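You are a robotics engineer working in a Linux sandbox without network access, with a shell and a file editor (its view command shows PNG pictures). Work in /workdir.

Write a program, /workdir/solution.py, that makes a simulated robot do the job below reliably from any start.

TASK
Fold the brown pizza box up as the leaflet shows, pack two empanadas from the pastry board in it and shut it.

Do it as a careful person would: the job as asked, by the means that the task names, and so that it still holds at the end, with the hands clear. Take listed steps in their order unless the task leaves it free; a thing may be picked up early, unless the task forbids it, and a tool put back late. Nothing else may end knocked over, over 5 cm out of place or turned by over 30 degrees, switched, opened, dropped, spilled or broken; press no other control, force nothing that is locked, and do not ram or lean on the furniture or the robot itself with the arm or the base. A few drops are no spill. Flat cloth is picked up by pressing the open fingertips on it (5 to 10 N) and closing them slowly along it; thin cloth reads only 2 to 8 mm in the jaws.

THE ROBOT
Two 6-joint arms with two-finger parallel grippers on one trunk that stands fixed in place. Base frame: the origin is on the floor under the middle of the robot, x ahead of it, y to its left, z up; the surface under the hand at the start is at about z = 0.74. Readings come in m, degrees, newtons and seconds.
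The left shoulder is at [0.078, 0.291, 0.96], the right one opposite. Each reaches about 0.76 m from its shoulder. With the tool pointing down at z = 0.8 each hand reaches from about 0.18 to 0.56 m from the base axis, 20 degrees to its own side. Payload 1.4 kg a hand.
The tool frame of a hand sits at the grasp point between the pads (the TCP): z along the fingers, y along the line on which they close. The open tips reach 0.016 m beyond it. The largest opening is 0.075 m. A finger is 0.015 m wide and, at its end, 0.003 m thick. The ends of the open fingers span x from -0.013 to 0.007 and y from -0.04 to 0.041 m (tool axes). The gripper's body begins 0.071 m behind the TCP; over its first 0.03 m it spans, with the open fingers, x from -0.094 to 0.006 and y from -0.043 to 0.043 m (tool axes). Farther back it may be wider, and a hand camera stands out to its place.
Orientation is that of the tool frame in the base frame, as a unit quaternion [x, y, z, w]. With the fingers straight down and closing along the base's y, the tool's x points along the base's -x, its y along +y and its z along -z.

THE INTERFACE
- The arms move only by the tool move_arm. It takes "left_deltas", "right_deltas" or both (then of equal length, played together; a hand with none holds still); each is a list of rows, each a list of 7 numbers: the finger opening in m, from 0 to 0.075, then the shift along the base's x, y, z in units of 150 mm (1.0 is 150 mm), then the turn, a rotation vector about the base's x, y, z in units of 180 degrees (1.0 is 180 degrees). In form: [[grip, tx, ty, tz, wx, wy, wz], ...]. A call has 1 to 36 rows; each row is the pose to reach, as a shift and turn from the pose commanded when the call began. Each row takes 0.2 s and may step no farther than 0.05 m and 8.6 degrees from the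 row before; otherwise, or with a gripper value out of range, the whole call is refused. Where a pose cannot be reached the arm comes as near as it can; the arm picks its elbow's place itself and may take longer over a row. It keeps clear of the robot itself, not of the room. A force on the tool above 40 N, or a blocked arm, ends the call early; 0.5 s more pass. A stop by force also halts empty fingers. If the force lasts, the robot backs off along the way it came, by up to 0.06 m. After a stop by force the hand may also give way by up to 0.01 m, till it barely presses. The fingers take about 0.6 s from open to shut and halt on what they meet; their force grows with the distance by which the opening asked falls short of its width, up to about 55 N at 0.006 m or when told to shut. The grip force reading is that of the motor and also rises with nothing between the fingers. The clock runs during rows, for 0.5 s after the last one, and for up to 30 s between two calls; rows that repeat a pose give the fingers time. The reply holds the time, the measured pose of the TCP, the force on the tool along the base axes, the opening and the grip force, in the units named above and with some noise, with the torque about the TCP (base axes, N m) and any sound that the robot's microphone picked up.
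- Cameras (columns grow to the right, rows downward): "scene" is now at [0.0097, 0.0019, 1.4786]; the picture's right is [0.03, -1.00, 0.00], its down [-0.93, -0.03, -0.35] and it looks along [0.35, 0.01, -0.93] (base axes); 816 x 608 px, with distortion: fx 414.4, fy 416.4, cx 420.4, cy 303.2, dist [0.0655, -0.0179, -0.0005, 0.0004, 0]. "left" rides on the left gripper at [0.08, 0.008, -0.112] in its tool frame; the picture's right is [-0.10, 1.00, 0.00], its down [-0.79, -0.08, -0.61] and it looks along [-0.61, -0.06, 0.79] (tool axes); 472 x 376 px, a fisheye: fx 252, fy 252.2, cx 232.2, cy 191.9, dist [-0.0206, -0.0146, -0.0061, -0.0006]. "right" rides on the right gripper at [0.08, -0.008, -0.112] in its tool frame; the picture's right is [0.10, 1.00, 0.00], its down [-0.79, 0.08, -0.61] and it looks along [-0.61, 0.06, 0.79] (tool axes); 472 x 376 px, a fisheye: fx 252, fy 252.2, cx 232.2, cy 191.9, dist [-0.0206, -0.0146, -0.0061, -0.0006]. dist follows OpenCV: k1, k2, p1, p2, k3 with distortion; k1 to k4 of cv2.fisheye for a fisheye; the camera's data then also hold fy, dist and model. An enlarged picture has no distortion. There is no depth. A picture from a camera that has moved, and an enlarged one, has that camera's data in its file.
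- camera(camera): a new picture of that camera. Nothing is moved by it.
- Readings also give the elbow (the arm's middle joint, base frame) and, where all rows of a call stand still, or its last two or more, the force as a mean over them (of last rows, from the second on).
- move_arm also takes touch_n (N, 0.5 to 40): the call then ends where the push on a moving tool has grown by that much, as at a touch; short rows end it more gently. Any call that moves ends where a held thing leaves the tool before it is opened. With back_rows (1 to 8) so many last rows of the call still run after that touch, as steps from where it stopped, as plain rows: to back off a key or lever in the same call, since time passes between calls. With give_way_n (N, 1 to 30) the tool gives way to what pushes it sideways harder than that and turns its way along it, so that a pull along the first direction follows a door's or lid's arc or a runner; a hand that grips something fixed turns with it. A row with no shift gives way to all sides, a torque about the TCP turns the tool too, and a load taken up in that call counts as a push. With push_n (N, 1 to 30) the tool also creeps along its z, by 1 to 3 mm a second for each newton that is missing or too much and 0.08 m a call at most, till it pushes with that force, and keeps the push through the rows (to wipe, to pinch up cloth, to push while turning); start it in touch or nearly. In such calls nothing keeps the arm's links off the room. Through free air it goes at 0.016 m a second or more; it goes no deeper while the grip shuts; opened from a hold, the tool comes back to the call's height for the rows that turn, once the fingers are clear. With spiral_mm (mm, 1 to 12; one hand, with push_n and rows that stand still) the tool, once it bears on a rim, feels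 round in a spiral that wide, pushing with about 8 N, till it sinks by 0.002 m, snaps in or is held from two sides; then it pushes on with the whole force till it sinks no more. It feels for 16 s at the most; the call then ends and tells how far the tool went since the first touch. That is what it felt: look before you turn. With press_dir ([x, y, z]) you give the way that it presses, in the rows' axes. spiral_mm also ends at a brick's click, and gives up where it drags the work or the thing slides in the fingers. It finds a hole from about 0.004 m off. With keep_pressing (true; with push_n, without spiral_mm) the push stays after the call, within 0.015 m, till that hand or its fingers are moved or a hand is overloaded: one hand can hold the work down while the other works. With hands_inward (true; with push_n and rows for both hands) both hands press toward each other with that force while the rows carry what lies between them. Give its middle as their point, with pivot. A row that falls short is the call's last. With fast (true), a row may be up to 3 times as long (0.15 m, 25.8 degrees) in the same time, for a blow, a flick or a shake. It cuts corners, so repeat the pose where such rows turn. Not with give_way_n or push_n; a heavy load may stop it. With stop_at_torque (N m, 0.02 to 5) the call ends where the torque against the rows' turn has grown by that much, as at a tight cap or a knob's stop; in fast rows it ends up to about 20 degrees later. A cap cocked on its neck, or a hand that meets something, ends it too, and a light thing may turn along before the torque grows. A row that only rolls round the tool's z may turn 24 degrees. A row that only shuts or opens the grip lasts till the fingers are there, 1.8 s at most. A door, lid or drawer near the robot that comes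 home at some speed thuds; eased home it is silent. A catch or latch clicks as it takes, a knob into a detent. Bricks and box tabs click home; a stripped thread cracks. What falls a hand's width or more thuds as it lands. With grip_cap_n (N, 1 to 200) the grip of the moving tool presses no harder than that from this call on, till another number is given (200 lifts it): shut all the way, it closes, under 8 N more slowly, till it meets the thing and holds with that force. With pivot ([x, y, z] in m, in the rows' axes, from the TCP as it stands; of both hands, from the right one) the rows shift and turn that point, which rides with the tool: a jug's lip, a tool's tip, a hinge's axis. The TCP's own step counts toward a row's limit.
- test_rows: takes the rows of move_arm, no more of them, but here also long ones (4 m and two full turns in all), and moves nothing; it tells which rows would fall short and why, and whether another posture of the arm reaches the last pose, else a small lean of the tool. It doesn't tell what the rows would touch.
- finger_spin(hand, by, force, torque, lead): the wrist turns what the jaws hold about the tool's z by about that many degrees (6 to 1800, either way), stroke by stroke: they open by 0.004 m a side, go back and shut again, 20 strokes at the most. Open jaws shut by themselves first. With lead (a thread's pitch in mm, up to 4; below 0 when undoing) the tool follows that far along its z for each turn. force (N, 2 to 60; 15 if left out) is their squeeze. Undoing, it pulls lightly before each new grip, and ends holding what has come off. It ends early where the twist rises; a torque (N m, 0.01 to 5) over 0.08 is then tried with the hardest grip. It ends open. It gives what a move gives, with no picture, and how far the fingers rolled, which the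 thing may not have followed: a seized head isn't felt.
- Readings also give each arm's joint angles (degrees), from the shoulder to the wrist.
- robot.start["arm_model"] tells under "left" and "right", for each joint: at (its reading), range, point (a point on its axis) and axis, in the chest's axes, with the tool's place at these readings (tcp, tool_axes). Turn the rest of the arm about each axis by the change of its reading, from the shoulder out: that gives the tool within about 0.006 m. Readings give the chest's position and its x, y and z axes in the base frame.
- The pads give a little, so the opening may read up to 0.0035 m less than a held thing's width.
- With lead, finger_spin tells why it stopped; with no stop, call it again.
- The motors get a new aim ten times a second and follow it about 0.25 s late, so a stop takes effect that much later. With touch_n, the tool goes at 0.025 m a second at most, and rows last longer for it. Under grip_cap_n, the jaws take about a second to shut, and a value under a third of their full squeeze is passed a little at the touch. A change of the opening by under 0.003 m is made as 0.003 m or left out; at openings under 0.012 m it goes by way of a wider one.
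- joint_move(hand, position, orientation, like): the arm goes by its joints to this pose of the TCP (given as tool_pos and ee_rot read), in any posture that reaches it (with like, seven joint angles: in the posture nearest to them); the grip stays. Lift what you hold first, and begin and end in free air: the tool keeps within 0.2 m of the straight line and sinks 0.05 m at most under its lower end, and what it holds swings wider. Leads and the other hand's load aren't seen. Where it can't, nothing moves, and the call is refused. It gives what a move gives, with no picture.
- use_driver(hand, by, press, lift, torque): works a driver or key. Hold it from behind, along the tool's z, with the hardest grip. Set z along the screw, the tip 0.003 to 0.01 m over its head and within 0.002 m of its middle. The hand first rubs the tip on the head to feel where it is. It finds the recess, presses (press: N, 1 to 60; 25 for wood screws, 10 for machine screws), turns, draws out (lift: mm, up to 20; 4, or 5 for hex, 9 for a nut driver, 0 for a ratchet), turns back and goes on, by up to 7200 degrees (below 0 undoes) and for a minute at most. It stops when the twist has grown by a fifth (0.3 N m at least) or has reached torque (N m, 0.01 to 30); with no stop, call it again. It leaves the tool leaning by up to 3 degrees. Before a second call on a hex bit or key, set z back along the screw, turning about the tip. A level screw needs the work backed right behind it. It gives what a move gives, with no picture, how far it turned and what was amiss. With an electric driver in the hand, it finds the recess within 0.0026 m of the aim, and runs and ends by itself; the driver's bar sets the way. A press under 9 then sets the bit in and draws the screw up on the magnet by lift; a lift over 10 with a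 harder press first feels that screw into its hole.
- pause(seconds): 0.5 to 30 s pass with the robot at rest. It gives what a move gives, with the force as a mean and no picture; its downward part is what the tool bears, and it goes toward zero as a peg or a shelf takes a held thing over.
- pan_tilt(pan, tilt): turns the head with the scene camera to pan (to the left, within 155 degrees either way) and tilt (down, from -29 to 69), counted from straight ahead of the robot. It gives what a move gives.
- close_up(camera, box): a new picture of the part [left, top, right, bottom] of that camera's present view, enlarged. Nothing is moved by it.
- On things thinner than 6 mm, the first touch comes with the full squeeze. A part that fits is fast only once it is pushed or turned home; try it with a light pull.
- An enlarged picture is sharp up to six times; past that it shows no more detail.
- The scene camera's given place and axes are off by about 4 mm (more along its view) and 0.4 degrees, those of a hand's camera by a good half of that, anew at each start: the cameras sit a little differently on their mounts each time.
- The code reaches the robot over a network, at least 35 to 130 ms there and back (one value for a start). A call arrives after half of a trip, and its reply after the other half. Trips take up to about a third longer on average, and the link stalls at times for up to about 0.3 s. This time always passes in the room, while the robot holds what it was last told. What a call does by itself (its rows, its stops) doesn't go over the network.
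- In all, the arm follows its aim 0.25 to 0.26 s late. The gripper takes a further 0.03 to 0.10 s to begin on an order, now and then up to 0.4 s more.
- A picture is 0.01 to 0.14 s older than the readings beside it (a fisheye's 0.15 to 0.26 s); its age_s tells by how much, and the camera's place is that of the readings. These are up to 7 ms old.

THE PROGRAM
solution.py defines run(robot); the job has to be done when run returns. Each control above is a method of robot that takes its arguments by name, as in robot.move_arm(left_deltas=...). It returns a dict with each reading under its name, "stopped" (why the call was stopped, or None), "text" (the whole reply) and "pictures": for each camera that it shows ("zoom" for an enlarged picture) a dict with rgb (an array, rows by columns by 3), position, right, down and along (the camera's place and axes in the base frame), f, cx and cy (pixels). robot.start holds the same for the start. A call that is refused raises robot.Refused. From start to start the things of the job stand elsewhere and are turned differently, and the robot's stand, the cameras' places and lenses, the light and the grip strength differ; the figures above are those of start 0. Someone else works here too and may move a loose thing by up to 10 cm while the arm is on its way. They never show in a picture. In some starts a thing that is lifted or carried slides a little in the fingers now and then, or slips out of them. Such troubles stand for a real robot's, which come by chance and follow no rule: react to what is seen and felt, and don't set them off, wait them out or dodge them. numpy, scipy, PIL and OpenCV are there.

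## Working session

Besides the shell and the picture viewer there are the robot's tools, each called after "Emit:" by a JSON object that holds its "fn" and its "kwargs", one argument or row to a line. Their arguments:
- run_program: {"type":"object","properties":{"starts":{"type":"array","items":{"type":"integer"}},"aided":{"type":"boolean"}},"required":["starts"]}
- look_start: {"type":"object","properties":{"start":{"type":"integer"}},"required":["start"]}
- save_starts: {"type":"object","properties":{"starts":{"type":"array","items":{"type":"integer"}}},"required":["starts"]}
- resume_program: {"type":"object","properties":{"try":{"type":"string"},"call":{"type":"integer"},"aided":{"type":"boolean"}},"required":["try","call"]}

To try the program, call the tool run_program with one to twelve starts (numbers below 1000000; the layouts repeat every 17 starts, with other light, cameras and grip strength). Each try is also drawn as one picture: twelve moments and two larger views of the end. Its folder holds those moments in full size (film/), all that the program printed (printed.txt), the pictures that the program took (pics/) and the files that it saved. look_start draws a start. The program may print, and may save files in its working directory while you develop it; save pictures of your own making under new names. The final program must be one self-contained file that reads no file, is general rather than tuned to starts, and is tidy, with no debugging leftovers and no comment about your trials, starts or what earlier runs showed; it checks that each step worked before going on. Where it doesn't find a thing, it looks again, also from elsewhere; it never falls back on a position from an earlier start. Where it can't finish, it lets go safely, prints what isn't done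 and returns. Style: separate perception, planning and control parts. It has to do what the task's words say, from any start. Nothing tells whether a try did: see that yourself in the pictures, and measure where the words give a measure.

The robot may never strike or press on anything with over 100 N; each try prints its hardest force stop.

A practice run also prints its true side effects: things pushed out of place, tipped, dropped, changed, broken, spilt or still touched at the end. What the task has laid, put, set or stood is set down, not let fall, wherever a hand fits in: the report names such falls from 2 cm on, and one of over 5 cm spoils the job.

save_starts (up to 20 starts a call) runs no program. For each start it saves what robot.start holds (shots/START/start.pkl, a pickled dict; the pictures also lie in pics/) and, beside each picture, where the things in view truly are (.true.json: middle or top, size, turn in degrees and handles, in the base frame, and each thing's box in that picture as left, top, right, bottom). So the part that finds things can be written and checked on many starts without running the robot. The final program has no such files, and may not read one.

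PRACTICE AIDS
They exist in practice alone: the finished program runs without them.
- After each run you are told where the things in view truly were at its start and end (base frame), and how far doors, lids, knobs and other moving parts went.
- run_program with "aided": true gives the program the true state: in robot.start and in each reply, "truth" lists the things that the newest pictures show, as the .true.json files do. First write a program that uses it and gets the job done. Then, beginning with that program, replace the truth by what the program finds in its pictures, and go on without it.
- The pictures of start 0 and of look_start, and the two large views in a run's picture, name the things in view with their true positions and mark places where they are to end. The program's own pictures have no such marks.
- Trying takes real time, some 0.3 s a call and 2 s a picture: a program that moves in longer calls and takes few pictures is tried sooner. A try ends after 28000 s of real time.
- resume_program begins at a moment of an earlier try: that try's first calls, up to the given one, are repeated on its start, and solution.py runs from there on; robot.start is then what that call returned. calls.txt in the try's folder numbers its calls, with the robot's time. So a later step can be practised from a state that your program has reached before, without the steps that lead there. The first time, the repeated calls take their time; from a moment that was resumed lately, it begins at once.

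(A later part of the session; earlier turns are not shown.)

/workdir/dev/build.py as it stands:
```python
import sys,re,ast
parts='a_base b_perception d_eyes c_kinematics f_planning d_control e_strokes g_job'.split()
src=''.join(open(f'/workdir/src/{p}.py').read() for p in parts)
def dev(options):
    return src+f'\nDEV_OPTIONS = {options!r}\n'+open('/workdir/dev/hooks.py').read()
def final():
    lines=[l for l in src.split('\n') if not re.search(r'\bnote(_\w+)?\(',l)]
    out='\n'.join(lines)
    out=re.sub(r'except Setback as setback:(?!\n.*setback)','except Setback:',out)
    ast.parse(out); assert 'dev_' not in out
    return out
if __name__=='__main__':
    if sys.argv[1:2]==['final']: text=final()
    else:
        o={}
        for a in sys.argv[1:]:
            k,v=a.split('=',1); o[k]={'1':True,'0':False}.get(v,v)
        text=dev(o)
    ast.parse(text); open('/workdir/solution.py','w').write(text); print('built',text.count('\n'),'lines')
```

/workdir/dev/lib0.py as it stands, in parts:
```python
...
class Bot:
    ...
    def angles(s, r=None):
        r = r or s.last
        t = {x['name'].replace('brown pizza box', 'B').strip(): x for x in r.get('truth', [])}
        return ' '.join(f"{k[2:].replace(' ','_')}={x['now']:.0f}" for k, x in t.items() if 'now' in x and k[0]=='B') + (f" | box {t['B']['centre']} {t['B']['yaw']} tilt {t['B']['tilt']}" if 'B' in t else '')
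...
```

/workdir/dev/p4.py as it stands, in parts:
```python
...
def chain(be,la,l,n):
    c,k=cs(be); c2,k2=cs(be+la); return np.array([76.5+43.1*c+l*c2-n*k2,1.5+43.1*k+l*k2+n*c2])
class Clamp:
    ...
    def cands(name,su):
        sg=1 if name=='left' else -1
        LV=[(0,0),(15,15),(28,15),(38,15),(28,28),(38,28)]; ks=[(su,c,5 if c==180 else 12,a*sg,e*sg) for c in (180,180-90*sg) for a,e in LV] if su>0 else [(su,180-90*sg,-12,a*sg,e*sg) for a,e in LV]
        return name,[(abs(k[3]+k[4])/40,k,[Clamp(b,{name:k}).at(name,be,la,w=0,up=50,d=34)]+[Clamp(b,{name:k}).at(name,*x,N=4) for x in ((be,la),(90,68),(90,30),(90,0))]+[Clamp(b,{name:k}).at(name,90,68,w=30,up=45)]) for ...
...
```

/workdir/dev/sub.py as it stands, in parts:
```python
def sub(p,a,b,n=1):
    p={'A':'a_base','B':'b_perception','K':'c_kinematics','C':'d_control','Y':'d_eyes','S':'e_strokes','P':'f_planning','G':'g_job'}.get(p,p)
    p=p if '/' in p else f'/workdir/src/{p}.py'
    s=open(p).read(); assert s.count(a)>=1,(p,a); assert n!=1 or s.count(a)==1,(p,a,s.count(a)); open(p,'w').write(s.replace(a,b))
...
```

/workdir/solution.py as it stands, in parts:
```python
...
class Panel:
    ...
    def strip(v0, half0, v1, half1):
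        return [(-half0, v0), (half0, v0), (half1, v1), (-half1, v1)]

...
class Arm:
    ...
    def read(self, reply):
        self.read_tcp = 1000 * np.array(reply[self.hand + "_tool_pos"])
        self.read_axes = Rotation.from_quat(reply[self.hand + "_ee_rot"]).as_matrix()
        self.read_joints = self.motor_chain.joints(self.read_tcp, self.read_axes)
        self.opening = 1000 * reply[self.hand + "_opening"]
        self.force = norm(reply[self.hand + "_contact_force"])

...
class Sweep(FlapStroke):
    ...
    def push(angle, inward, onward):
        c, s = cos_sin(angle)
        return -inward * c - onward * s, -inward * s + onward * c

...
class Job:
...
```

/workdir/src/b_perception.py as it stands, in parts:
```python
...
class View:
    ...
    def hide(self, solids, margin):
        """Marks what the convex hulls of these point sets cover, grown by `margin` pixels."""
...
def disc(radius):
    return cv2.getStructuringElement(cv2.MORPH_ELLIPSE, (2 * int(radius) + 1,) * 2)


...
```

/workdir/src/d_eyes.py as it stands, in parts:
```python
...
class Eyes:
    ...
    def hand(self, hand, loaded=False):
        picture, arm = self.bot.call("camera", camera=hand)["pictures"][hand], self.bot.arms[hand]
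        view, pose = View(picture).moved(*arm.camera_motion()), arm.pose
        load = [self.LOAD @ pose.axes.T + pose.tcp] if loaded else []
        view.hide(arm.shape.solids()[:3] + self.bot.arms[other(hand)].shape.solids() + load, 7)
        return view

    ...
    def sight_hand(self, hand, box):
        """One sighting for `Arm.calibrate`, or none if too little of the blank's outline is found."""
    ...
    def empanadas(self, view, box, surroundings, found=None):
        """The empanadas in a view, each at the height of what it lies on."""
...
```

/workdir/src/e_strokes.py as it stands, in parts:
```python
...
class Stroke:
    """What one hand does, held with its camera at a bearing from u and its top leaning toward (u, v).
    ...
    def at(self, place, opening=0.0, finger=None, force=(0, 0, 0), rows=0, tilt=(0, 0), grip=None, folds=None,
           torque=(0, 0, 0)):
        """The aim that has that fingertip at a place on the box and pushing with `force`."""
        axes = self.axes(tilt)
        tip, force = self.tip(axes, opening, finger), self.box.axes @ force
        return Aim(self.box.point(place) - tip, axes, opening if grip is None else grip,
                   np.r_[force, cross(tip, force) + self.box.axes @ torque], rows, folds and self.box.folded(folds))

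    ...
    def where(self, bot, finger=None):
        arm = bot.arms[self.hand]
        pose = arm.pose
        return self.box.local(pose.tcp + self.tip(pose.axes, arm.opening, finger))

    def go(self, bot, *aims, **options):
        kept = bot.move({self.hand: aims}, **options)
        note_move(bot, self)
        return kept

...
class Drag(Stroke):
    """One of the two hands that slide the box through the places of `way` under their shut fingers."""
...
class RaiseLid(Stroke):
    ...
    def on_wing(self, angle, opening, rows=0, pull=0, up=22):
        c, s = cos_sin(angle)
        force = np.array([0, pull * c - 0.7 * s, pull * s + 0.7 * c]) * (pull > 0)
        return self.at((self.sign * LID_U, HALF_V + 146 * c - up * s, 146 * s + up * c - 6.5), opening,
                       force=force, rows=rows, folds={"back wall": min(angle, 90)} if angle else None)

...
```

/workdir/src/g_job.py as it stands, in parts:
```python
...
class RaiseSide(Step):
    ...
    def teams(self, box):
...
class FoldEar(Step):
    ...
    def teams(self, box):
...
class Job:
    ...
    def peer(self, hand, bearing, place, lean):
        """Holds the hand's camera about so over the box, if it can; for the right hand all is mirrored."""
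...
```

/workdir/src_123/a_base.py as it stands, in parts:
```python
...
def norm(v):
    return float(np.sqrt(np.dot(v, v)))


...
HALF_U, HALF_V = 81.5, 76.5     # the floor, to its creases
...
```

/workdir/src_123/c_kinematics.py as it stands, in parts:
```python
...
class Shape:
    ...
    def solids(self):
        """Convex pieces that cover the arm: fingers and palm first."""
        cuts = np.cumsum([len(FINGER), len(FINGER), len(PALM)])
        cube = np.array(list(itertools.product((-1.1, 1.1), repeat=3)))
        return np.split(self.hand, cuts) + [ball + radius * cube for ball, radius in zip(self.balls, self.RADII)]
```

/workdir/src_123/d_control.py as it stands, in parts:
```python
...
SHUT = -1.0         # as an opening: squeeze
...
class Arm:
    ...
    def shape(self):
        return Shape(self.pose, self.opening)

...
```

```bash
cd /workdir && cat > /tmp/p.py <<'EOF'
import re,glob
# wrap over-long lines at a bracket-level comma or a comprehension's "for"
def wrap(l):
    stack=[];cands=[];instr=None
    for i,c in enumerate(l):
        if instr:
            if c==instr: instr=None
            continue
        if c in '"\'': instr=c
        elif c in '([{': stack.append(i)
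        elif c in ')]}':
            if stack: stack.pop()
        elif stack and c==' ' and i<=120:
            ind=stack[-1]+1
            if ind+len(l)-i-1<=120:
                if l[i+1:i+5]=='for ': cands.append((len(stack),0,i,ind))
                elif l[i-1]==',': cands.append((len(stack),1,-i,ind))
    if not cands: return None
    d,k,i,ind=min(cands); i=abs(i)
    return l[:i]+'\n'+' '*ind+l[i+1:]
for f in sorted(glob.glob('/workdir/src/*.py')):
    out=[]
    for l in open(f).read().split('\n'):
        if len(l)>120 and not re.search(r'\bnote(_\w+)?\(',l):
            w=None if l.strip().startswith('"""') else wrap(l)
            print(w or 'LEFT '+l); l=w or l
        out.append(l)
    open(f,'w').write('\n'.join(out))
EOF
python3 dev/build.py final; cp solution.py /tmp/before.py; python3 /tmp/p.py; python3 dev/build.py final; python3 -c "
import ast
print(ast.dump(ast.parse(open('/tmp/before.py').read()))==ast.dump(ast.parse(open('/workdir/solution.py').read())))"; sed -n 45,53p dev/dry2.py
```

```text
built 2822 lines
        self.card_tan = view.card_tan or (np.median(colour[inside]) if inside.sum() > 200 else np.percentile(colour,
                                                                                                             93))
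LEFT         self.edges = 3 * colour ** 2 / (abs(colour) ** 2 + 0.015 ** 2) + 1.2 * light ** 2 / (abs(light) ** 2 + 0.03 ** 2)
        standing_out = cv2.morphologyEx(np.where(top.seen, green, 9).astype(np.float32), cv2.MORPH_TOPHAT,
                                        disc(14)) > 0.6
        view.hide([self.SHELF, *self.drawings] + [solid
                                                  for arm in self.bot.arms.values() for solid in arm.shape.solids()], 3)
LEFT                 empanada.middle += (empanada.middle - view.origin[:2]) * (empanada.foot - foot) / (view.origin[2] - foot)
        aim = Stroke(self.hand, box, self.camera, lean, 0).at((*self.spot, self.level + up), force=force @ box.axes,
                                                              rows=rows)
        frictions = self.SLIDING / 2 * ways * (np.tile(presses, 2) / np.maximum(np.linalg.norm(ways, axis=1), 1))[:,
                                                                                                                  None]
        return [self.on(self.box, 72),
                *(self.on(box, force=self.force(*leg)) for leg in zip(way, way[1:]) for box in leg),
        bot.move({drag.hand: [drag.on(box, 20), drag.on(box, rows=3), drag.on(box, force=-13 * Z, rows=3)]
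                  for drag in both})
        bot.move({drag.hand: [drag.on(box, force=-6 * Z, rows=3), drag.on(box, 1, rows=2), drag.on(box, 72)]
                  for drag in both})
        self.go(bot, self.pressing(inset, CARD, -2.5, WIDEST, 2),
                self.pressing(inset, CARD, -2.5, WIDEST, 3, 12, share=5),
            aims.append(self.pressing(inset, CARD, roll, self.opening_for(inset, angle, roll), 1, force, SHUT,
                                      pull=self.PULL))
        return self.across(self.radius * c + 3 * s, 2 + self.radius * s - 2 * c,
                           self.push(max(angle - 8, 78), 0, force),
        return self.at((0, self.MIDDLE + 5, z), opening + 0.5 * roll, self.INNER, (0, -1.5, -press), rows, (0, roll),
                       SHUT,
        return self.at((0, -HALF_V - WALL * c - 2 - off, WALL * s + up), opening, -self.INNER, (0, push, 0), rows,
                       (0, roll))
            self.go(bot,
                    *(self.on_wing(angle, SHUT, 2, pull) for angle, pull in ((88, 1), (76, 0.5), (64, 0), (54, 0))))
            bot.move({self.hand: [self.on(v + slid(), z, force, 4)],
                      lid.hand: [lid.holding(swing, press, 0.55 * force, 4)]})
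LEFT             if (spots[0] < HALF_V or box.angles["back wall"] < 6) and (spots[1] > -HALF_V or box.angles["front wall"] < 6):
                teams.append([[Drag(hand, box, camera, lean, cost + 3 + i / 3, way=way, spot=(0, v),
                                    partner=(0, partner),
LEFT         """A fetch, preferably with the camera at about that bearing, or else a stroke that brings an empanada nearer."""
                self.empanadas += [e for e in self.eyes.empanadas(self.eyes.hand(hand), self.box,
                                                                  self.planner.surroundings)
        fresh = [sighting
                 for view in self.VIEWS if self.peer(hand, *view) for sighting in self.eyes.sight_hand(hand, self.box)]
built 2840 lines
True
    def scene(self,*a):
        if whole: return whole
        v=g.View(start['pictures']['scene']); arms=[g.Arm(h,start) for h in g.HANDS]
        v.hide([E.SHELF]+[s for a in arms for s in a.shape.solids()],3); return v
    def cp(b): return g.Box(b.origin,b.yaw,b.angles)
    def pic(x): W['pics']+=1; return x
    def fb(self,table): self.table_edges=g.find_table_edges(scene(self),W['box']); return pic(cp(W['box']))
    E.find_blank=fb
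    E.box_from_above=lambda self,*a,**k: pic(cp(W['box']))
```

```bash
cd /workdir && grep -n -A3 "return self.across(self.radius \* c + 3\|return self.at((0, self.MIDDLE + 5, z)\|return \[self.on(self.box, 72)" src/e_strokes.py | cut -c1-140; cat > /tmp/p.py <<'EOF'
exec(open('/workdir/dev/sub.py').read())
import re
F=dict(B='b_perception',Y='d_eyes',S='e_strokes',P='f_planning',G='g_job')
def rs(k,a,b):
    p=f'/workdir/src/{F[k]}.py'; s=open(p).read()
    pat=r'\s+'.join(map(re.escape,a.split())); m=re.findall(pat,s); assert len(m)==1,(a,len(m))
    open(p,'w').write(s.replace(m[0],b))
rs('B','self.card_tan = view.card_tan or (np.median(colour[inside]) if inside.sum() > 200 else np.percentile(colour, 93))',
 '''self.card_tan = view.card_tan or (np.median(colour[inside]) if inside.sum() > 200
                                          else np.percentile(colour, 93))''')
rs('B','self.edges = 3 * colour ** 2 / (abs(colour) ** 2 + 0.015 ** 2) + 1.2 * light ** 2 / (abs(light) ** 2 + 0.03 ** 2)',
 '''self.edges = (3 * colour ** 2 / (abs(colour) ** 2 + 0.015 ** 2)
                      + 1.2 * light ** 2 / (abs(light) ** 2 + 0.03 ** 2))''')
rs('B','np.where(top.seen, green, 9).astype(np.float32), cv2.MORPH_TOPHAT, disc(14)) > 0.6','np.float32(np.where(top.seen, green, 9)), cv2.MORPH_TOPHAT, disc(14)) > 0.6')
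rs('Y','view.hide([self.SHELF, *self.drawings] + [solid for arm in self.bot.arms.values() for solid in arm.shape.solids()], 3)',
 '''arms = [solid for arm in self.bot.arms.values() for solid in arm.shape.solids()]
        view.hide([self.SHELF, *self.drawings, *arms], 3)''')
rs('Y','empanada.middle += (empanada.middle - view.origin[:2]) * (empanada.foot - foot) / (view.origin[2] - foot)',
 '''slant = (empanada.middle - view.origin[:2]) / (view.origin[2] - foot)
                empanada.middle += slant * (empanada.foot - foot)''')
rs('S','aim = Stroke(self.hand, box, self.camera, lean, 0).at((*self.spot, self.level + up), force=force @ box.axes, rows=rows)',
 '''there = Stroke(self.hand, box, self.camera, lean, 0)
        aim = there.at((*self.spot, self.level + up), force=force @ box.axes, rows=rows)''')
rs('S','frictions = self.SLIDING / 2 * ways * (np.tile(presses, 2) / np.maximum(np.linalg.norm(ways, axis=1), 1))[:, None]',
 '''lengths = np.maximum(np.linalg.norm(ways, axis=1), 1)
        frictions = self.SLIDING / 2 * ways * (np.tile(presses, 2) / lengths)[:, None]''')
rs('S','self.go(bot, *(self.on_wing(angle, SHUT, 2, pull) for angle, pull in ((88, 1), (76, 0.5), (64, 0), (54, 0))))',
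 '''self.go(bot, *(self.on_wing(angle, SHUT, 2, pull)
                           for angle, pull in ((88, 1), (76, 0.5), (64, 0), (54, 0))))''')
rs('P','''if (spots[0] < HALF_V or box.angles["back wall"] < 6) and (spots[1] > -HALF_V or box.angles["front wall"] < 6):
 teams.append([[Drag(hand, box, camera, lean, cost + 3 + i / 3, way=way, spot=(0, v), partner=(0, partner), shoulder=self.arms[hand].chain.base)''',
 '''if all(abs(v) < HALF_V or box.angles[wall] < 6 for v, wall in zip(spots, ("back wall", "front wall"))):
                teams.append([[Drag(hand, box, camera, lean, cost + 3 + i / 3, way=way, spot=(0, v),
                                    partner=(0, partner), shoulder=self.arms[hand].chain.base)''')
rs('G','"""A fetch, preferably with the camera at about that bearing, or else a stroke that brings an empanada nearer."""',
 '"""A fetch, preferably with the camera at about that bearing; else a stroke that brings an empanada nearer."""')
rs('G','self.empanadas += [e for e in self.eyes.empanadas(self.eyes.hand(hand), self.box, self.planner.surroundings)',
 '''seen = self.eyes.empanadas(self.eyes.hand(hand), self.box, self.planner.surroundings)
                self.empanadas += [e for e in seen''')
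rs('G','fresh = [sighting for view in self.VIEWS if self.peer(hand, *view) for sighting in self.eyes.sight_hand(hand, self.box)]',
 '''fresh = [sighting for view in self.VIEWS if self.peer(hand, *view)
                 for sighting in self.eyes.sight_hand(hand, self.box)]''')
EOF
python3 /tmp/p.py; grep -n -B12 "lengths = np.maximum" src/e_strokes.py | cut -c1-130
```

```text
122:        return [self.on(self.box, 72),
123-                *(self.on(box, force=self.force(*leg)) for leg in zip(way, way[1:]) for box in leg),
124-                self.on(way[-1], 72)]
125-
--
337:        return self.across(self.radius * c + 3 * s, 2 + self.radius * s - 2 * c,
338-                           self.push(max(angle - 8, 78), 0, force),
339-                           rows=rows)
340-
--
461:        return self.at((0, self.MIDDLE + 5, z), opening + 0.5 * roll, self.INNER, (0, -1.5, -press), rows, (0, roll),
462-                       SHUT,
463-                       torque=(-torque, 0, 0))
464-
102-        lean = self.lean + toward * max(0, (norm(reach) - 470) / 4.3 - self.lean @ toward)
103-        there = Stroke(self.hand, box, self.camera, lean, 0)
104-        aim = there.at((*self.spot, self.level + up), force=force @ box.axes, rows=rows)
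105-        return replace(aim, box=box)
106-
107-    def force(self, box, goal):
108-        """This hand's press, harder if it has the longer way, and its share of the friction under the two panels."""
109-        spots = np.array([(*self.spot, 0), (*self.partner, 0)])
110-        feet = np.vstack([spots + 85 * X, spots - 85 * X])
111-        ways = goal.point(feet) - box.point(feet)
112-        lengths = np.linalg.norm(ways[:2] + ways[2:], axis=1) + 0.1
113-        presses = 6 + 8 * lengths / lengths.max()
114:        lengths = np.maximum(np.linalg.norm(ways, axis=1), 1)
```

```bash
cd /workdir && python3 - <<'EOF'
src=open('/tmp/p.py').read(); exec(src[:src.index("rs('B','self.card_tan")])
rs('S','lengths = np.maximum(np.linalg.norm(ways, axis=1), 1) frictions = self.SLIDING / 2 * ways * (np.tile(presses, 2) / lengths)[:, None]',
'''directions = ways / np.maximum(np.linalg.norm(ways, axis=1, keepdims=True), 1)
        frictions = self.SLIDING / 2 * directions * np.tile(presses, 2)[:, None]''')
rs('S','self.push(max(angle - 8, 78), 0, force), rows=rows)','self.push(max(angle - 8, 78), 0, force), rows=rows)')
rs('S','SHUT, torque=(-torque, 0, 0))','SHUT, torque=(-torque, 0, 0))')
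EOF
time python3 dev/dry2.py 0:1 14:1 5:2 4:3 2>&1 | tail -12 | cut -c1-220; python3 dev/build.py final && python3 dev/lint.py | head -4; rm -rf src_125; cp -r src src_125; python3 -c "
import importlib.util,sys
s=importlib.util.spec_from_file_location('solution','/workdir/solution.py'); m=importlib.util.module_from_spec(s); sys.modules['solution']=m; s.loader.exec_module(m); print(m.Job.BLANK.origin)"
```

```text
start 0 1 moves 5 whole calls 715 pics 111 robot 928s cpu 119s
start 14 1 moves 5 startpic calls 709 pics 111 robot 931s cpu 90s
start 5 2 moves 5 whole calls 721 pics 115 robot 942s cpu 30s
start 4 3 moves 1 whole calls 665 pics 92 robot 846s cpu 41s
built 2838 lines
unused arg outcomes box 2302
unused arg outcomes box 2576
long Counter()
405                     trial = np.clip(x + sign * move, low, high)
[500.  25. 740.]
real	4m41.978s
user	4m41.903s
sys	0m0.180s
```

Emit:
{"fn": "run_program", "kwargs": {
  "starts": [178,179,180,181,182,183,184,185,186,190,192,204],
  "aided": false
}}

```text
start 178: the program ran to its end; ended at 1425 s after 1099 calls; force stops 1, the hardest at 53 N; side effects: none; picture: runs/125_start178/film.png
truly, at the start (base frame, m): brown pizza box middle [0.459, 0.096, 0.741], turned -12.0 degrees; empanada middle [0.572, -0.232, 0.769], turned -106.0 degrees; brown pizza box inside top [0.46, 0.098, 0.743], turned -12.0 degrees; empanada middle [0.48, -0.217, 0.769], turned -94.0 degrees; brown pizza box left back ear middle [0.379, 0.213, 0.741], turned to 0.0 degrees (shut 90.0, open 0.0); brown pizza box left side middle [0.358, 0.117, 0.741], turned to 0.0 degrees (shut 90.0, open 0.0); brown pizza box back wall middle [0.479, 0.192, 0.741], turned to -0.0 degrees (shut 90.0, open 0.0); brown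 pizza box left lid wing middle [0.408, 0.305, 0.741], turned to 0.0 degrees (shut 90.0, open 0.0); brown pizza box left front ear middle [0.338, 0.019, 0.741], turned to -0.0 degrees (shut 90.0, open 0.0); brown pizza box lid middle [0.498, 0.283, 0.741], turned to 0.0 degrees (shut 90.0, open 0.0); brown pizza box front wall middle [0.439, 0.0, 0.741], turned to -0.0 degrees (shut 90.0, open 0.0); ring nut middle [0.41, -0.54, 0.75], turned 180.0 degrees; brown pizza box wall top middle [0.434, -0.025, 0.741], turned to -0.0 degrees (shut 90.0, open 0.0); brown pizza box right back ear middle [0.58, 0.171, 0.741], turned to 0.0 degrees (shut 90.0, open 0.0); brown pizza box right side middle [0.56, 0.075, 0.741], turned to 0.0 degrees (shut 90.0, open 0.0); brown pizza box inner wall middle [0.429, -0.049, 0.741], turned to 0.0 degrees (shut 90.0, open 0.0)
truly, at the end (base frame, m): brown pizza box middle [0.446, 0.083, 0.741], turned -10.0 degrees; empanada middle [0.572, -0.232, 0.769], turned -106.0 degrees; brown pizza box inside top [0.446, 0.084, 0.743], turned -10.0 degrees; empanada middle [0.48, -0.217, 0.769], turned -94.0 degrees; brown pizza box left lid wing middle [0.401, 0.267, 0.799], turned to 90.9 degrees (shut 90.0, open 0.0); ring nut middle [0.41, -0.54, 0.75], turned 180.0 degrees; brown pizza box lid flap middle [0.489, 0.324, 0.839], turned to 40.3 degrees (shut 90.0, open 0.0); new sieve middle [0.51, -0.51, 0.786], turned -90.0 degrees; brown pizza box lid middle [0.478, 0.26, 0.784], turned to 27.8 degrees (shut 90.0, open 0.0); brown pizza box left back ear middle [0.403, 0.167, 0.763], turned to 84.9 degrees (shut 90.0, open 0.0); brown pizza box right lid wing middle [0.552, 0.24, 0.799], turned to 91.8 degrees (shut 90.0, open 0.0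); brown pizza box back wall middle [0.463, 0.179, 0.743], turned to 5.0 degrees (shut 90.0, open 0.0); rusty sieve middle [0.62, -0.43, 0.786], turned -90.0 degrees; brown pizza box left side middle [0.365, 0.097, 0.763], turned to 88.7 degrees (shut 90.0, open 0.0); pastry board middle [0.526, -0.225, 0.747], turned -99.0 degrees; brown pizza box right back ear middle [0.517, 0.15, 0.764], turned to 77.4 degrees (shut 90.0, open 0.0)
truly, parts that move: brown pizza box left back ear turns from 90 (shut) to 0 (open) degrees: 0 at the start, -53.4 to 166.1 on the way, 84.9 at the end; brown pizza box left side turns from 90 (shut) to 0 (open) degrees: 0 at the start, 0 to 154.2 on the way, 88.7 at the end; brown pizza box back wall turns from 90 (shut) to 0 (open) degrees: -0 at the start, -0.4 to 23.8 on the way, 5 at the end; brown pizza box left lid wing turns from 90 (shut) to 0 (open) degrees: 0 at the start, 0 to 172 on the way, 90.9 at the end; brown pizza box left front ear turns from 90 (shut) to 0 (open) degrees: -0 at the start, -53.4 to 171.1 on the way, 89.5 at the end; brown pizza box lid turns from 90 (shut) to 0 (open) degrees: 0 at the start, -0.1 to 71.7 on the way, 27.8 at the end; brown pizza box front wall turns from 90 (shut) to 0 (open) degrees: -0 at the start, -0.1 to 91.1 on the way, 89.4 at the end; brown pizza box wall top turns from 90 (shut) to 0 (open) degrees: -0 at the start, -0.1 to 97.7 on the way, 81.7 at the end
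Gave up: could not crease the back wall. Not done: crease the back wall; pack two empanadas; shut the lid.

start 179: the program ran to its end; ended at 1264 s after 976 calls; force stops 0; side effects: none; picture: runs/125_start179/film.png
truly, at the start (base frame, m): brown pizza box middle [0.426, 0.262, 0.741], turned 5.0 degrees; empanada middle [0.5, -0.061, 0.769], turned 145.0 degrees; brown pizza box inside top [0.426, 0.264, 0.743], turned 5.0 degrees; empanada middle [0.44, -0.132, 0.769], turned 133.0 degrees; ring nut middle [0.36, -0.39, 0.75], turned 180.0 degrees; brown pizza box left side middle [0.323, 0.253, 0.741], turned to 0.0 degrees (shut 90.0, open 0.0); new sieve middle [0.46, -0.36, 0.786], turned -90.0 degrees; brown pizza box left back ear middle [0.315, 0.35, 0.741], turned to 0.0 degrees (shut 90.0, open 0.0); brown pizza box left front ear middle [0.333, 0.153, 0.741], turned to -0.0 degrees (shut 90.0, open 0.0); brown pizza box back wall middle [0.417, 0.36, 0.741], turned to -0.0 degrees (shut 90.0, open 0.0); brown pizza box front wall middle [0.435, 0.164, 0.741], turned to -0.0 degrees (shut 90.0, open 0.0); brown pizza box wall top middle [0.437, 0.139, 0.741], turned to -0.0 degrees (shut 90.0, open 0.0); brown pizza box left lid wing middle [0.315, 0.447, 0.741], turned to 0.0 degrees (shut 90.0, open 0.0); brown pizza box inner wall middle [0.44, 0.115, 0.741], turned to 0.0 degrees (shut 90.0, open 0.0); brown pizza box lid middle [0.409, 0.452, 0.741], turned to 0.0 degrees (shut 90.0, open 0.0); brown pizza box right side middle [0.529, 0.272, 0.741], turned to 0.0 degrees (shut 90.0, open 0.0)
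truly, at the end (base frame, m): brown pizza box middle [0.408, 0.142, 0.741], turned -9.0 degrees; brown pizza box inside top [0.408, 0.144, 0.743], turned -9.0 degrees; empanada middle [0.375, 0.151, 0.758], turned -94.0 degrees; ring nut middle [0.36, -0.39, 0.75], turned 180.0 degrees; new sieve middle [0.46, -0.36, 0.786], turned -90.0 degrees; brown pizza box left back ear middle [0.363, 0.224, 0.763], turned to 89.4 degrees (shut 90.0, open 0.0); brown pizza box back wall middle [0.42, 0.219, 0.763], turned to 87.6 degrees (shut 90.0, open 0.0); brown pizza box left lid wing middle [0.333, 0.159, 0.765], turned to 90.9 degrees (shut 90.0, open 0.0); brown pizza box left side middle [0.328, 0.155, 0.763], turned to 89.6 degrees (shut 90.0, open 0.0); brown pizza box lid middle [0.409, 0.149, 0.781], turned to 95.0 degrees (shut 90.0, open 0.0); brown pizza box right back ear middle [0.476, 0.206, 0.763], turned to 89.6 degrees (shut 90.0, open 0.0); scrap tray middle [0.46, -0.7, 0.755], turned -90.0 degrees; rusty sieve middle [0.57, -0.28, 0.786], turned -90.0 degrees; brown pizza box left front ear middle [0.343, 0.078, 0.763], turned to 89.5 degrees (shut 90.0, open 0.0); brown pizza box right lid wing middle [0.485, 0.135, 0.765], turned to 88.9 degrees (shut 90.0, open 0.0)
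truly, parts that move: brown pizza box left side turns from 90 (shut) to 0 (open) degrees: 0 at the start, 0 to 150.6 on the way, 89.6 at the end; brown pizza box left back ear turns from 90 (shut) to 0 (open) degrees: 0 at the start, -41.4 to 172 on the way, 89.4 at the end; brown pizza box left front ear turns from 90 (shut) to 0 (open) degrees: -0 at the start, -41.5 to 171.5 on the way, 89.5 at the end; brown pizza box back wall turns from 90 (shut) to 0 (open) degrees: -0 at the start, -0.7 to 90.6 on the way, 87.6 at the end; brown pizza box front wall turns from 90 (shut) to 0 (open) degrees: -0 at the start, -0.1 to 90.8 on the way, 89.3 at the end; brown pizza box wall top turns from 90 (shut) to 0 (open) degrees: -0 at the start, -0.1 to 97.6 on the way, 87.9 at the end; brown pizza box left lid wing turns from 90 (shut) to 0 (open) degrees: 0 at the start, 0 to 172 on the way, 90.9 at the end; brown pizza box inner wall turns from 90 (shut) to 0 (open) degrees: 0 at the start, 0 to 110 on the way, 91.4 at the end

start 180: the program ran to its end; ended at 1318 s after 978 calls; force stops 0; side effects: none; picture: runs/125_start180/film.png
truly, at the start (base frame, m): brown pizza box middle [0.322, 0.086, 0.741], turned 1.0 degrees; empanada middle [0.257, -0.207, 0.769], turned 95.0 degrees; brown pizza box inside top [0.322, 0.087, 0.743], turned 1.0 degrees; empanada middle [0.348, -0.188, 0.769], turned 107.0 degrees; pastry board middle [0.302, -0.197, 0.747], turned 102.0 degrees; brown pizza box left side middle [0.219, 0.083, 0.741], turned to 0.0 degrees (shut 90.0, open 0.0); brown pizza box inner wall middle [0.326, -0.062, 0.741], turned to 0.0 degrees (shut 90.0, open 0.0); brown pizza box left back ear middle [0.217, 0.181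, 0.741], turned to 0.0 degrees (shut 90.0, open 0.0); brown pizza box back wall middle [0.32, 0.184, 0.741], turned to -0.0 degrees (shut 90.0, open 0.0); brown pizza box wall top middle [0.325, -0.037, 0.741], turned to -0.0 degrees (shut 90.0, open 0.0); brown pizza box left front ear middle [0.222, -0.017, 0.741], turned to -0.0 degrees (shut 90.0, open 0.0); rusty sieve middle [0.42, -0.33, 0.786], turned -90.0 degrees; brown pizza box front wall middle [0.325, -0.013, 0.741], turned to -0.0 degrees (shut 90.0, open 0.0); brown pizza box right side middle [0.425, 0.088, 0.741], turned to 0.0 degrees (shut 90.0, open 0.0); new sieve middle [0.31, -0.41, 0.786], turned -90.0 degrees; brown pizza box left lid wing middle [0.224, 0.277, 0.741], turned to 0.0 degrees (shut 90.0, open 0.0)
truly, at the end (base frame, m): brown pizza box middle [0.381, 0.103, 0.742], turned -10.0 degrees; empanada middle [0.257, -0.207, 0.769], turned 95.0 degrees; brown pizza box inside top [0.381, 0.105, 0.743], turned -10.0 degrees; empanada middle [0.348, -0.188, 0.769], turned 107.0 degrees; new sieve middle [0.31, -0.41, 0.786], turned -90.0 degrees; ring nut middle [0.21, -0.44, 0.75], turned 180.0 degrees; rusty sieve middle [0.42, -0.33, 0.786], turned -90.0 degrees; brown pizza box left lid wing middle [0.342, 0.308, 0.758], turned to 96.0 degrees (shut 90.0, open 0.0); brown pizza box lid flap middle [0.429, 0.364, 0.758], turned to 79.7 degrees (shut 90.0, open 0.0); brown pizza box lid middle [0.416, 0.291, 0.741], turned to 0.0 degrees (shut 90.0, open 0.0); pastry board middle [0.302, -0.197, 0.747], turned 102.0 degrees; brown pizza box left back ear middle [0.338, 0.187, 0.763], turned to 87.3 degrees (shut 90.0, open 0.0); brown pizza box right lid wing middle [0.491,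 0.28, 0.758], turned to 90.9 degrees (shut 90.0, open 0.0); brown pizza box back wall middle [0.399, 0.2, 0.742], turned to -0.0 degrees (shut 90.0, open 0.0); scrap tray middle [0.31, -0.75, 0.755], turned -90.0 degrees; brown pizza box left side middle [0.301, 0.118, 0.763], turned to 89.7 degrees (shut 90.0, open 0.0)
truly, parts that move: brown pizza box left side turns from 90 (shut) to 0 (open) degrees: 0 at the start, 0 to 159.2 on the way, 89.7 at the end; brown pizza box inner wall turns from 90 (shut) to 0 (open) degrees: 0 at the start, 0 to 108 on the way, 91.6 at the end; brown pizza box left back ear turns from 90 (shut) to 0 (open) degrees: 0 at the start, -69.9 to 171.1 on the way, 87.3 at the end; brown pizza box back wall turns from 90 (shut) to 0 (open) degrees: -0 at the start, -0.2 to 3.6 on the way, -0 at the end; brown pizza box wall top turns from 90 (shut) to 0 (open) degrees: -0 at the start, -0.1 to 98 on the way, 87.5 at the end; brown pizza box left front ear turns from 90 (shut) to 0 (open) degrees: -0 at the start, -69.9 to 169 on the way, 89.5 at the end; brown pizza box front wall turns from 90 (shut) to 0 (open) degrees: -0 at the start, -0.1 to 91 on the way, 89.3 at the end; brown pizza box right side turns from 90 (shut) to 0 (open) degrees: 0 at the start, 0 to 151 on the way, 89.1 at the end
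Gave up: could not bend the lid's flap up. Not done: bend the lid's flap up; crease the back wall; pack two empanadas; shut the lid.

start 181: the program ran to its end; ended at 1243 s after 1010 calls; force stops 1, the hardest at 40 N; side effects: none; picture: runs/125_start181/film.png
truly, at the start (base frame, m): brown pizza box middle [0.399, 0.126, 0.741], turned 29.0 degrees; empanada middle [0.435, -0.274, 0.769], turned 57.0 degrees; brown pizza box inside top [0.399, 0.128, 0.743], turned 29.0 degrees; empanada middle [0.362, -0.216, 0.769], turned 45.0 degrees; brown pizza box left side middle [0.31, 0.076, 0.741], turned to 0.0 degrees (shut 90.0, open 0.0); brown pizza box left back ear middle [0.262, 0.161, 0.741], turned to 0.0 degrees (shut 90.0, open 0.0); brown pizza box back wall middle [0.351, 0.212, 0.741], turned to -0.0 degrees (shut 90.0, open 0.0); brown pizza box left front ear middle [0.359, -0.012, 0.741], turned to -0.0 degrees (shut 90.0, open 0.0); ring nut middle [0.31, -0.54, 0.75], turned 180.0 degrees; new sieve middle [0.41, -0.51, 0.786], turned -90.0 degrees; brown pizza box front wall middle [0.448, 0.041, 0.741], turned to -0.0 degrees (shut 90.0, open 0.0); brown pizza box wall top middle [0.46, 0.019, 0.741], turned to -0.0 degrees (shut 90.0, open 0.0); brown pizza box left lid wing middle [0.223, 0.249, 0.741], turned to 0.0 degrees (shut 90.0, open 0.0); brown pizza box lid middle [0.305, 0.293, 0.741], turned to -0.0 degrees (shut 90.0, open 0.0); brown pizza box right side middle [0.489, 0.177, 0.741], turned to 0.0 degrees (shut 90.0, open 0.0); brown pizza box inner wall middle [0.472, -0.002, 0.741], turned to 0.0 degrees (shut 90.0, open 0.0)
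truly, at the end (base frame, m): brown pizza box middle [0.409, 0.081, 0.741], turned 1.0 degrees; brown pizza box inside top [0.409, 0.082, 0.743], turned 1.0 degrees; new sieve middle [0.41, -0.51, 0.786], turned -90.0 degrees; ring nut middle [0.31, -0.54, 0.75], turned 180.0 degrees; rusty sieve middle [0.52, -0.43, 0.786], turned -90.0 degrees; pastry board middle [0.398, -0.245, 0.747], turned 52.0 degrees; brown pizza box left back ear middle [0.351, 0.153, 0.763], turned to 89.3 degrees (shut 90.0, open 0.0); brown pizza box back wall middle [0.408, 0.158, 0.763], turned to 87.2 degrees (shut 90.0, open 0.0); brown pizza box right back ear middle [0.465, 0.155, 0.763], turned to 89.4 degrees (shut 90.0, open 0.0); brown pizza box left lid wing middle [0.332, 0.084, 0.765], turned to 90.4 degrees (shut 90.0, open 0.0); brown pizza box left side middle [0.328, 0.079, 0.763], turned to 89.7 degrees (shut 90.0, open 0.0); brown pizza box lid middle [0.409, 0.088, 0.781], turned to 95.4 degrees (shut 90.0, open 0.0)
truly, parts that move: brown pizza box left side turns from 90 (shut) to 0 (open) degrees: 0 at the start, 0 to 158.8 on the way, 89.7 at the end; brown pizza box left back ear turns from 90 (shut) to 0 (open) degrees: 0 at the start, -71.6 to 171.2 on the way, 89.3 at the end; brown pizza box back wall turns from 90 (shut) to 0 (open) degrees: -0 at the start, -0.2 to 90.6 on the way, 87.2 at the end; brown pizza box left front ear turns from 90 (shut) to 0 (open) degrees: -0 at the start, -71.6 to 172 on the way, 89.5 at the end; brown pizza box front wall turns from 90 (shut) to 0 (open) degrees: -0 at the start, -0.1 to 91 on the way, 89.3 at the end; brown pizza box wall top turns from 90 (shut) to 0 (open) degrees: -0 at the start, -0.1 to 97.8 on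 the way, 85.3 at the end; brown pizza box left lid wing turns from 90 (shut) to 0 (open) degrees: 0 at the start, 0 to 172 on the way, 90.4 at the end; brown pizza box lid turns from 90 (shut) to 0 (open) degrees: -0 at the start, -0.6 to 95.4 on the way, 95.4 at the end

start 182: the program ran to its end; ended at 1099 s after 927 calls; force stops 1, the hardest at 40 N; side effects: none; picture: runs/125_start182/film.png
truly, at the start (base frame, m): brown pizza box middle [0.333, 0.183, 0.741], turned -6.0 degrees; empanada middle [0.339, -0.156, 0.769], turned 23.0 degrees; brown pizza box inside top [0.333, 0.185, 0.743], turned -6.0 degrees; empanada middle [0.386, -0.237, 0.769], turned 35.0 degrees; brown pizza box front wall middle [0.324, 0.086, 0.741], turned to -0.0 degrees (shut 90.0, open 0.0); brown pizza box left side middle [0.23, 0.193, 0.741], turned to 0.0 degrees (shut 90.0, open 0.0); brown pizza box wall top middle [0.321, 0.061, 0.741], turned to -0.0 degrees (shut 90.0, open 0.0); brown pizza box left front ear middle [0.221, 0.093, 0.741], turned to -0.0 degrees (shut 90.0, open 0.0); brown pizza box inner wall middle [0.319, 0.036, 0.741], turned to 0.0 degrees (shut 90.0, open 0.0); brown pizza box back wall middle [0.343, 0.281, 0.741], turned to -0.0 degrees (shut 90.0, open 0.0); brown pizza box right side middle [0.436, 0.173, 0.741], turned to 0.0 degrees (shut 90.0, open 0.0); pastry board middle [0.363, -0.196, 0.747], turned 30.0 degrees; brown pizza box left back ear middle [0.24, 0.29, 0.741], turned to 0.0 degrees (shut 90.0, open 0.0); brown pizza box right front ear middle [0.426, 0.074, 0.741], turned to -0.0 degrees (shut 90.0, open 0.0); brown pizza box right back ear middle [0.445, 0.271, 0.741], turned to 0.0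 degrees (shut 90.0, open 0.0); brown pizza box lid middle [0.352, 0.374, 0.741], turned to 0.0 degrees (shut 90.0, open 0.0)
truly, at the end (base frame, m): brown pizza box middle [0.393, 0.074, 0.741], turned 3.0 degrees; brown pizza box inside top [0.393, 0.076, 0.743], turned 3.0 degrees; new sieve middle [0.36, -0.46, 0.786], turned -90.0 degrees; ring nut middle [0.26, -0.49, 0.75], turned 180.0 degrees; rusty sieve middle [0.47, -0.38, 0.786], turned -90.0 degrees; pastry board middle [0.363, -0.196, 0.747], turned 30.0 degrees; brown pizza box left back ear middle [0.332, 0.144, 0.763], turned to 89.4 degrees (shut 90.0, open 0.0); brown pizza box back wall middle [0.389, 0.151, 0.763], turned to 87.2 degrees (shut 90.0, open 0.0); brown pizza box right back ear middle [0.446, 0.15, 0.763], turned to 89.3 degrees (shut 90.0, open 0.0); scrap tray middle [0.36, -0.8, 0.755], turned -90.0 degrees; brown pizza box left lid wing middle [0.316, 0.075, 0.765], turned to 89.4 degrees (shut 90.0, open 0.0); brown pizza box lid middle [0.393, 0.081, 0.781], turned to 95.4 degrees (shut 90.0, open 0.0); brown pizza box left side middle [0.312, 0.069, 0.763], turned to 90.0 degrees (shut 90.0, open 0.0)
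truly, parts that move: brown pizza box front wall turns from 90 (shut) to 0 (open) degrees: -0 at the start, -0.1 to 93.5 on the way, 89.3 at the end; brown pizza box left side turns from 90 (shut) to 0 (open) degrees: 0 at the start, 0 to 160.1 on the way, 90 at the end; brown pizza box wall top turns from 90 (shut) to 0 (open) degrees: -0 at the start, -0.1 to 97.9 on the way, 85.1 at the end; brown pizza box left front ear turns from 90 (shut) to 0 (open) degrees: -0 at the start, -75.1 to 172 on the way, 89.5 at the end; brown pizza box inner wall turns from 90 (shut) to 0 (open) degrees: 0 at the start, 0 to 109 on the way, 93.9 at the end; brown pizza box back wall turns from 90 (shut) to 0 (open) degrees: -0 at the start, -0.1 to 90.6 on the way, 87.2 at the end; brown pizza box right side turns from 90 (shut) to 0 (open) degrees: 0 at the start, 0 to 159.5 on the way, 89.8 at the end; brown pizza box left back ear turns from 90 (shut) to 0 (open) degrees: 0 at the start, -75.1 to 172 on the way, 89.4 at the end

start 183: the program ran to its end; ended at 1170 s after 975 calls; force stops 0; side effects: none; picture: runs/125_start183/film.png
truly, at the start (base frame, m): brown pizza box middle [0.474, 0.149, 0.741], turned 20.0 degrees; empanada middle [0.456, -0.146, 0.769], turned -73.0 degrees; brown pizza box inside top [0.473, 0.15, 0.743], turned 20.0 degrees; empanada middle [0.372, -0.183, 0.769], turned -61.0 degrees; brown pizza box left back ear middle [0.344, 0.206, 0.741], turned to 0.0 degrees (shut 90.0, open 0.0); brown pizza box left side middle [0.377, 0.114, 0.741], turned to 0.0 degrees (shut 90.0, open 0.0); brown pizza box back wall middle [0.441, 0.241, 0.741], turned to -0.0 degrees (shut 90.0, open 0.0); brown pizza box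 left lid wing middle [0.321, 0.3, 0.741], turned to 0.0 degrees (shut 90.0, open 0.0); brown pizza box left front ear middle [0.41, 0.02, 0.741], turned to -0.0 degrees (shut 90.0, open 0.0); brown pizza box lid middle [0.41, 0.329, 0.741], turned to 0.0 degrees (shut 90.0, open 0.0); ring nut middle [0.36, -0.44, 0.75], turned 180.0 degrees; brown pizza box front wall middle [0.507, 0.056, 0.741], turned to -0.0 degrees (shut 90.0, open 0.0); brown pizza box wall top middle [0.515, 0.033, 0.741], turned to -0.0 degrees (shut 90.0, open 0.0); new sieve middle [0.46, -0.41, 0.786], turned -90.0 degrees; brown pizza box right back ear middle [0.538, 0.275, 0.741], turned to 0.0 degrees (shut 90.0, open 0.0); brown pizza box right side middle [0.571, 0.183, 0.741], turned to 0.0 degrees (shut 90.0, open 0.0)
truly, at the end (base frame, m): brown pizza box middle [0.401, 0.085, 0.741], turned -9.0 degrees; brown pizza box inside top [0.402, 0.087, 0.743], turned -9.0 degrees; ring nut middle [0.36, -0.44, 0.75], turned 180.0 degrees; new sieve middle [0.46, -0.41, 0.786], turned -90.0 degrees; brown pizza box left back ear middle [0.357, 0.167, 0.763], turned to 89.3 degrees (shut 90.0, open 0.0); rusty sieve middle [0.57, -0.33, 0.786], turned -90.0 degrees; brown pizza box back wall middle [0.414, 0.162, 0.763], turned to 87.2 degrees (shut 90.0, open 0.0); pastry board middle [0.414, -0.164, 0.747], turned -66.0 degrees; brown pizza box left lid wing middle [0.326, 0.103, 0.765], turned to 90.1 degrees (shut 90.0, open 0.0); brown pizza box left side middle [0.321, 0.098, 0.763], turned to 89.7 degrees (shut 90.0, open 0.0); scrap tray middle [0.46, -0.75, 0.755], turned -90.0 degrees; brown pizza box right back ear middle [0.469, 0.149, 0.763], turned to 89.4 degrees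 (shut 90.0, open 0.0); brown pizza box lid middle [0.402, 0.092, 0.781], turned to 95.4 degrees (shut 90.0, open 0.0)
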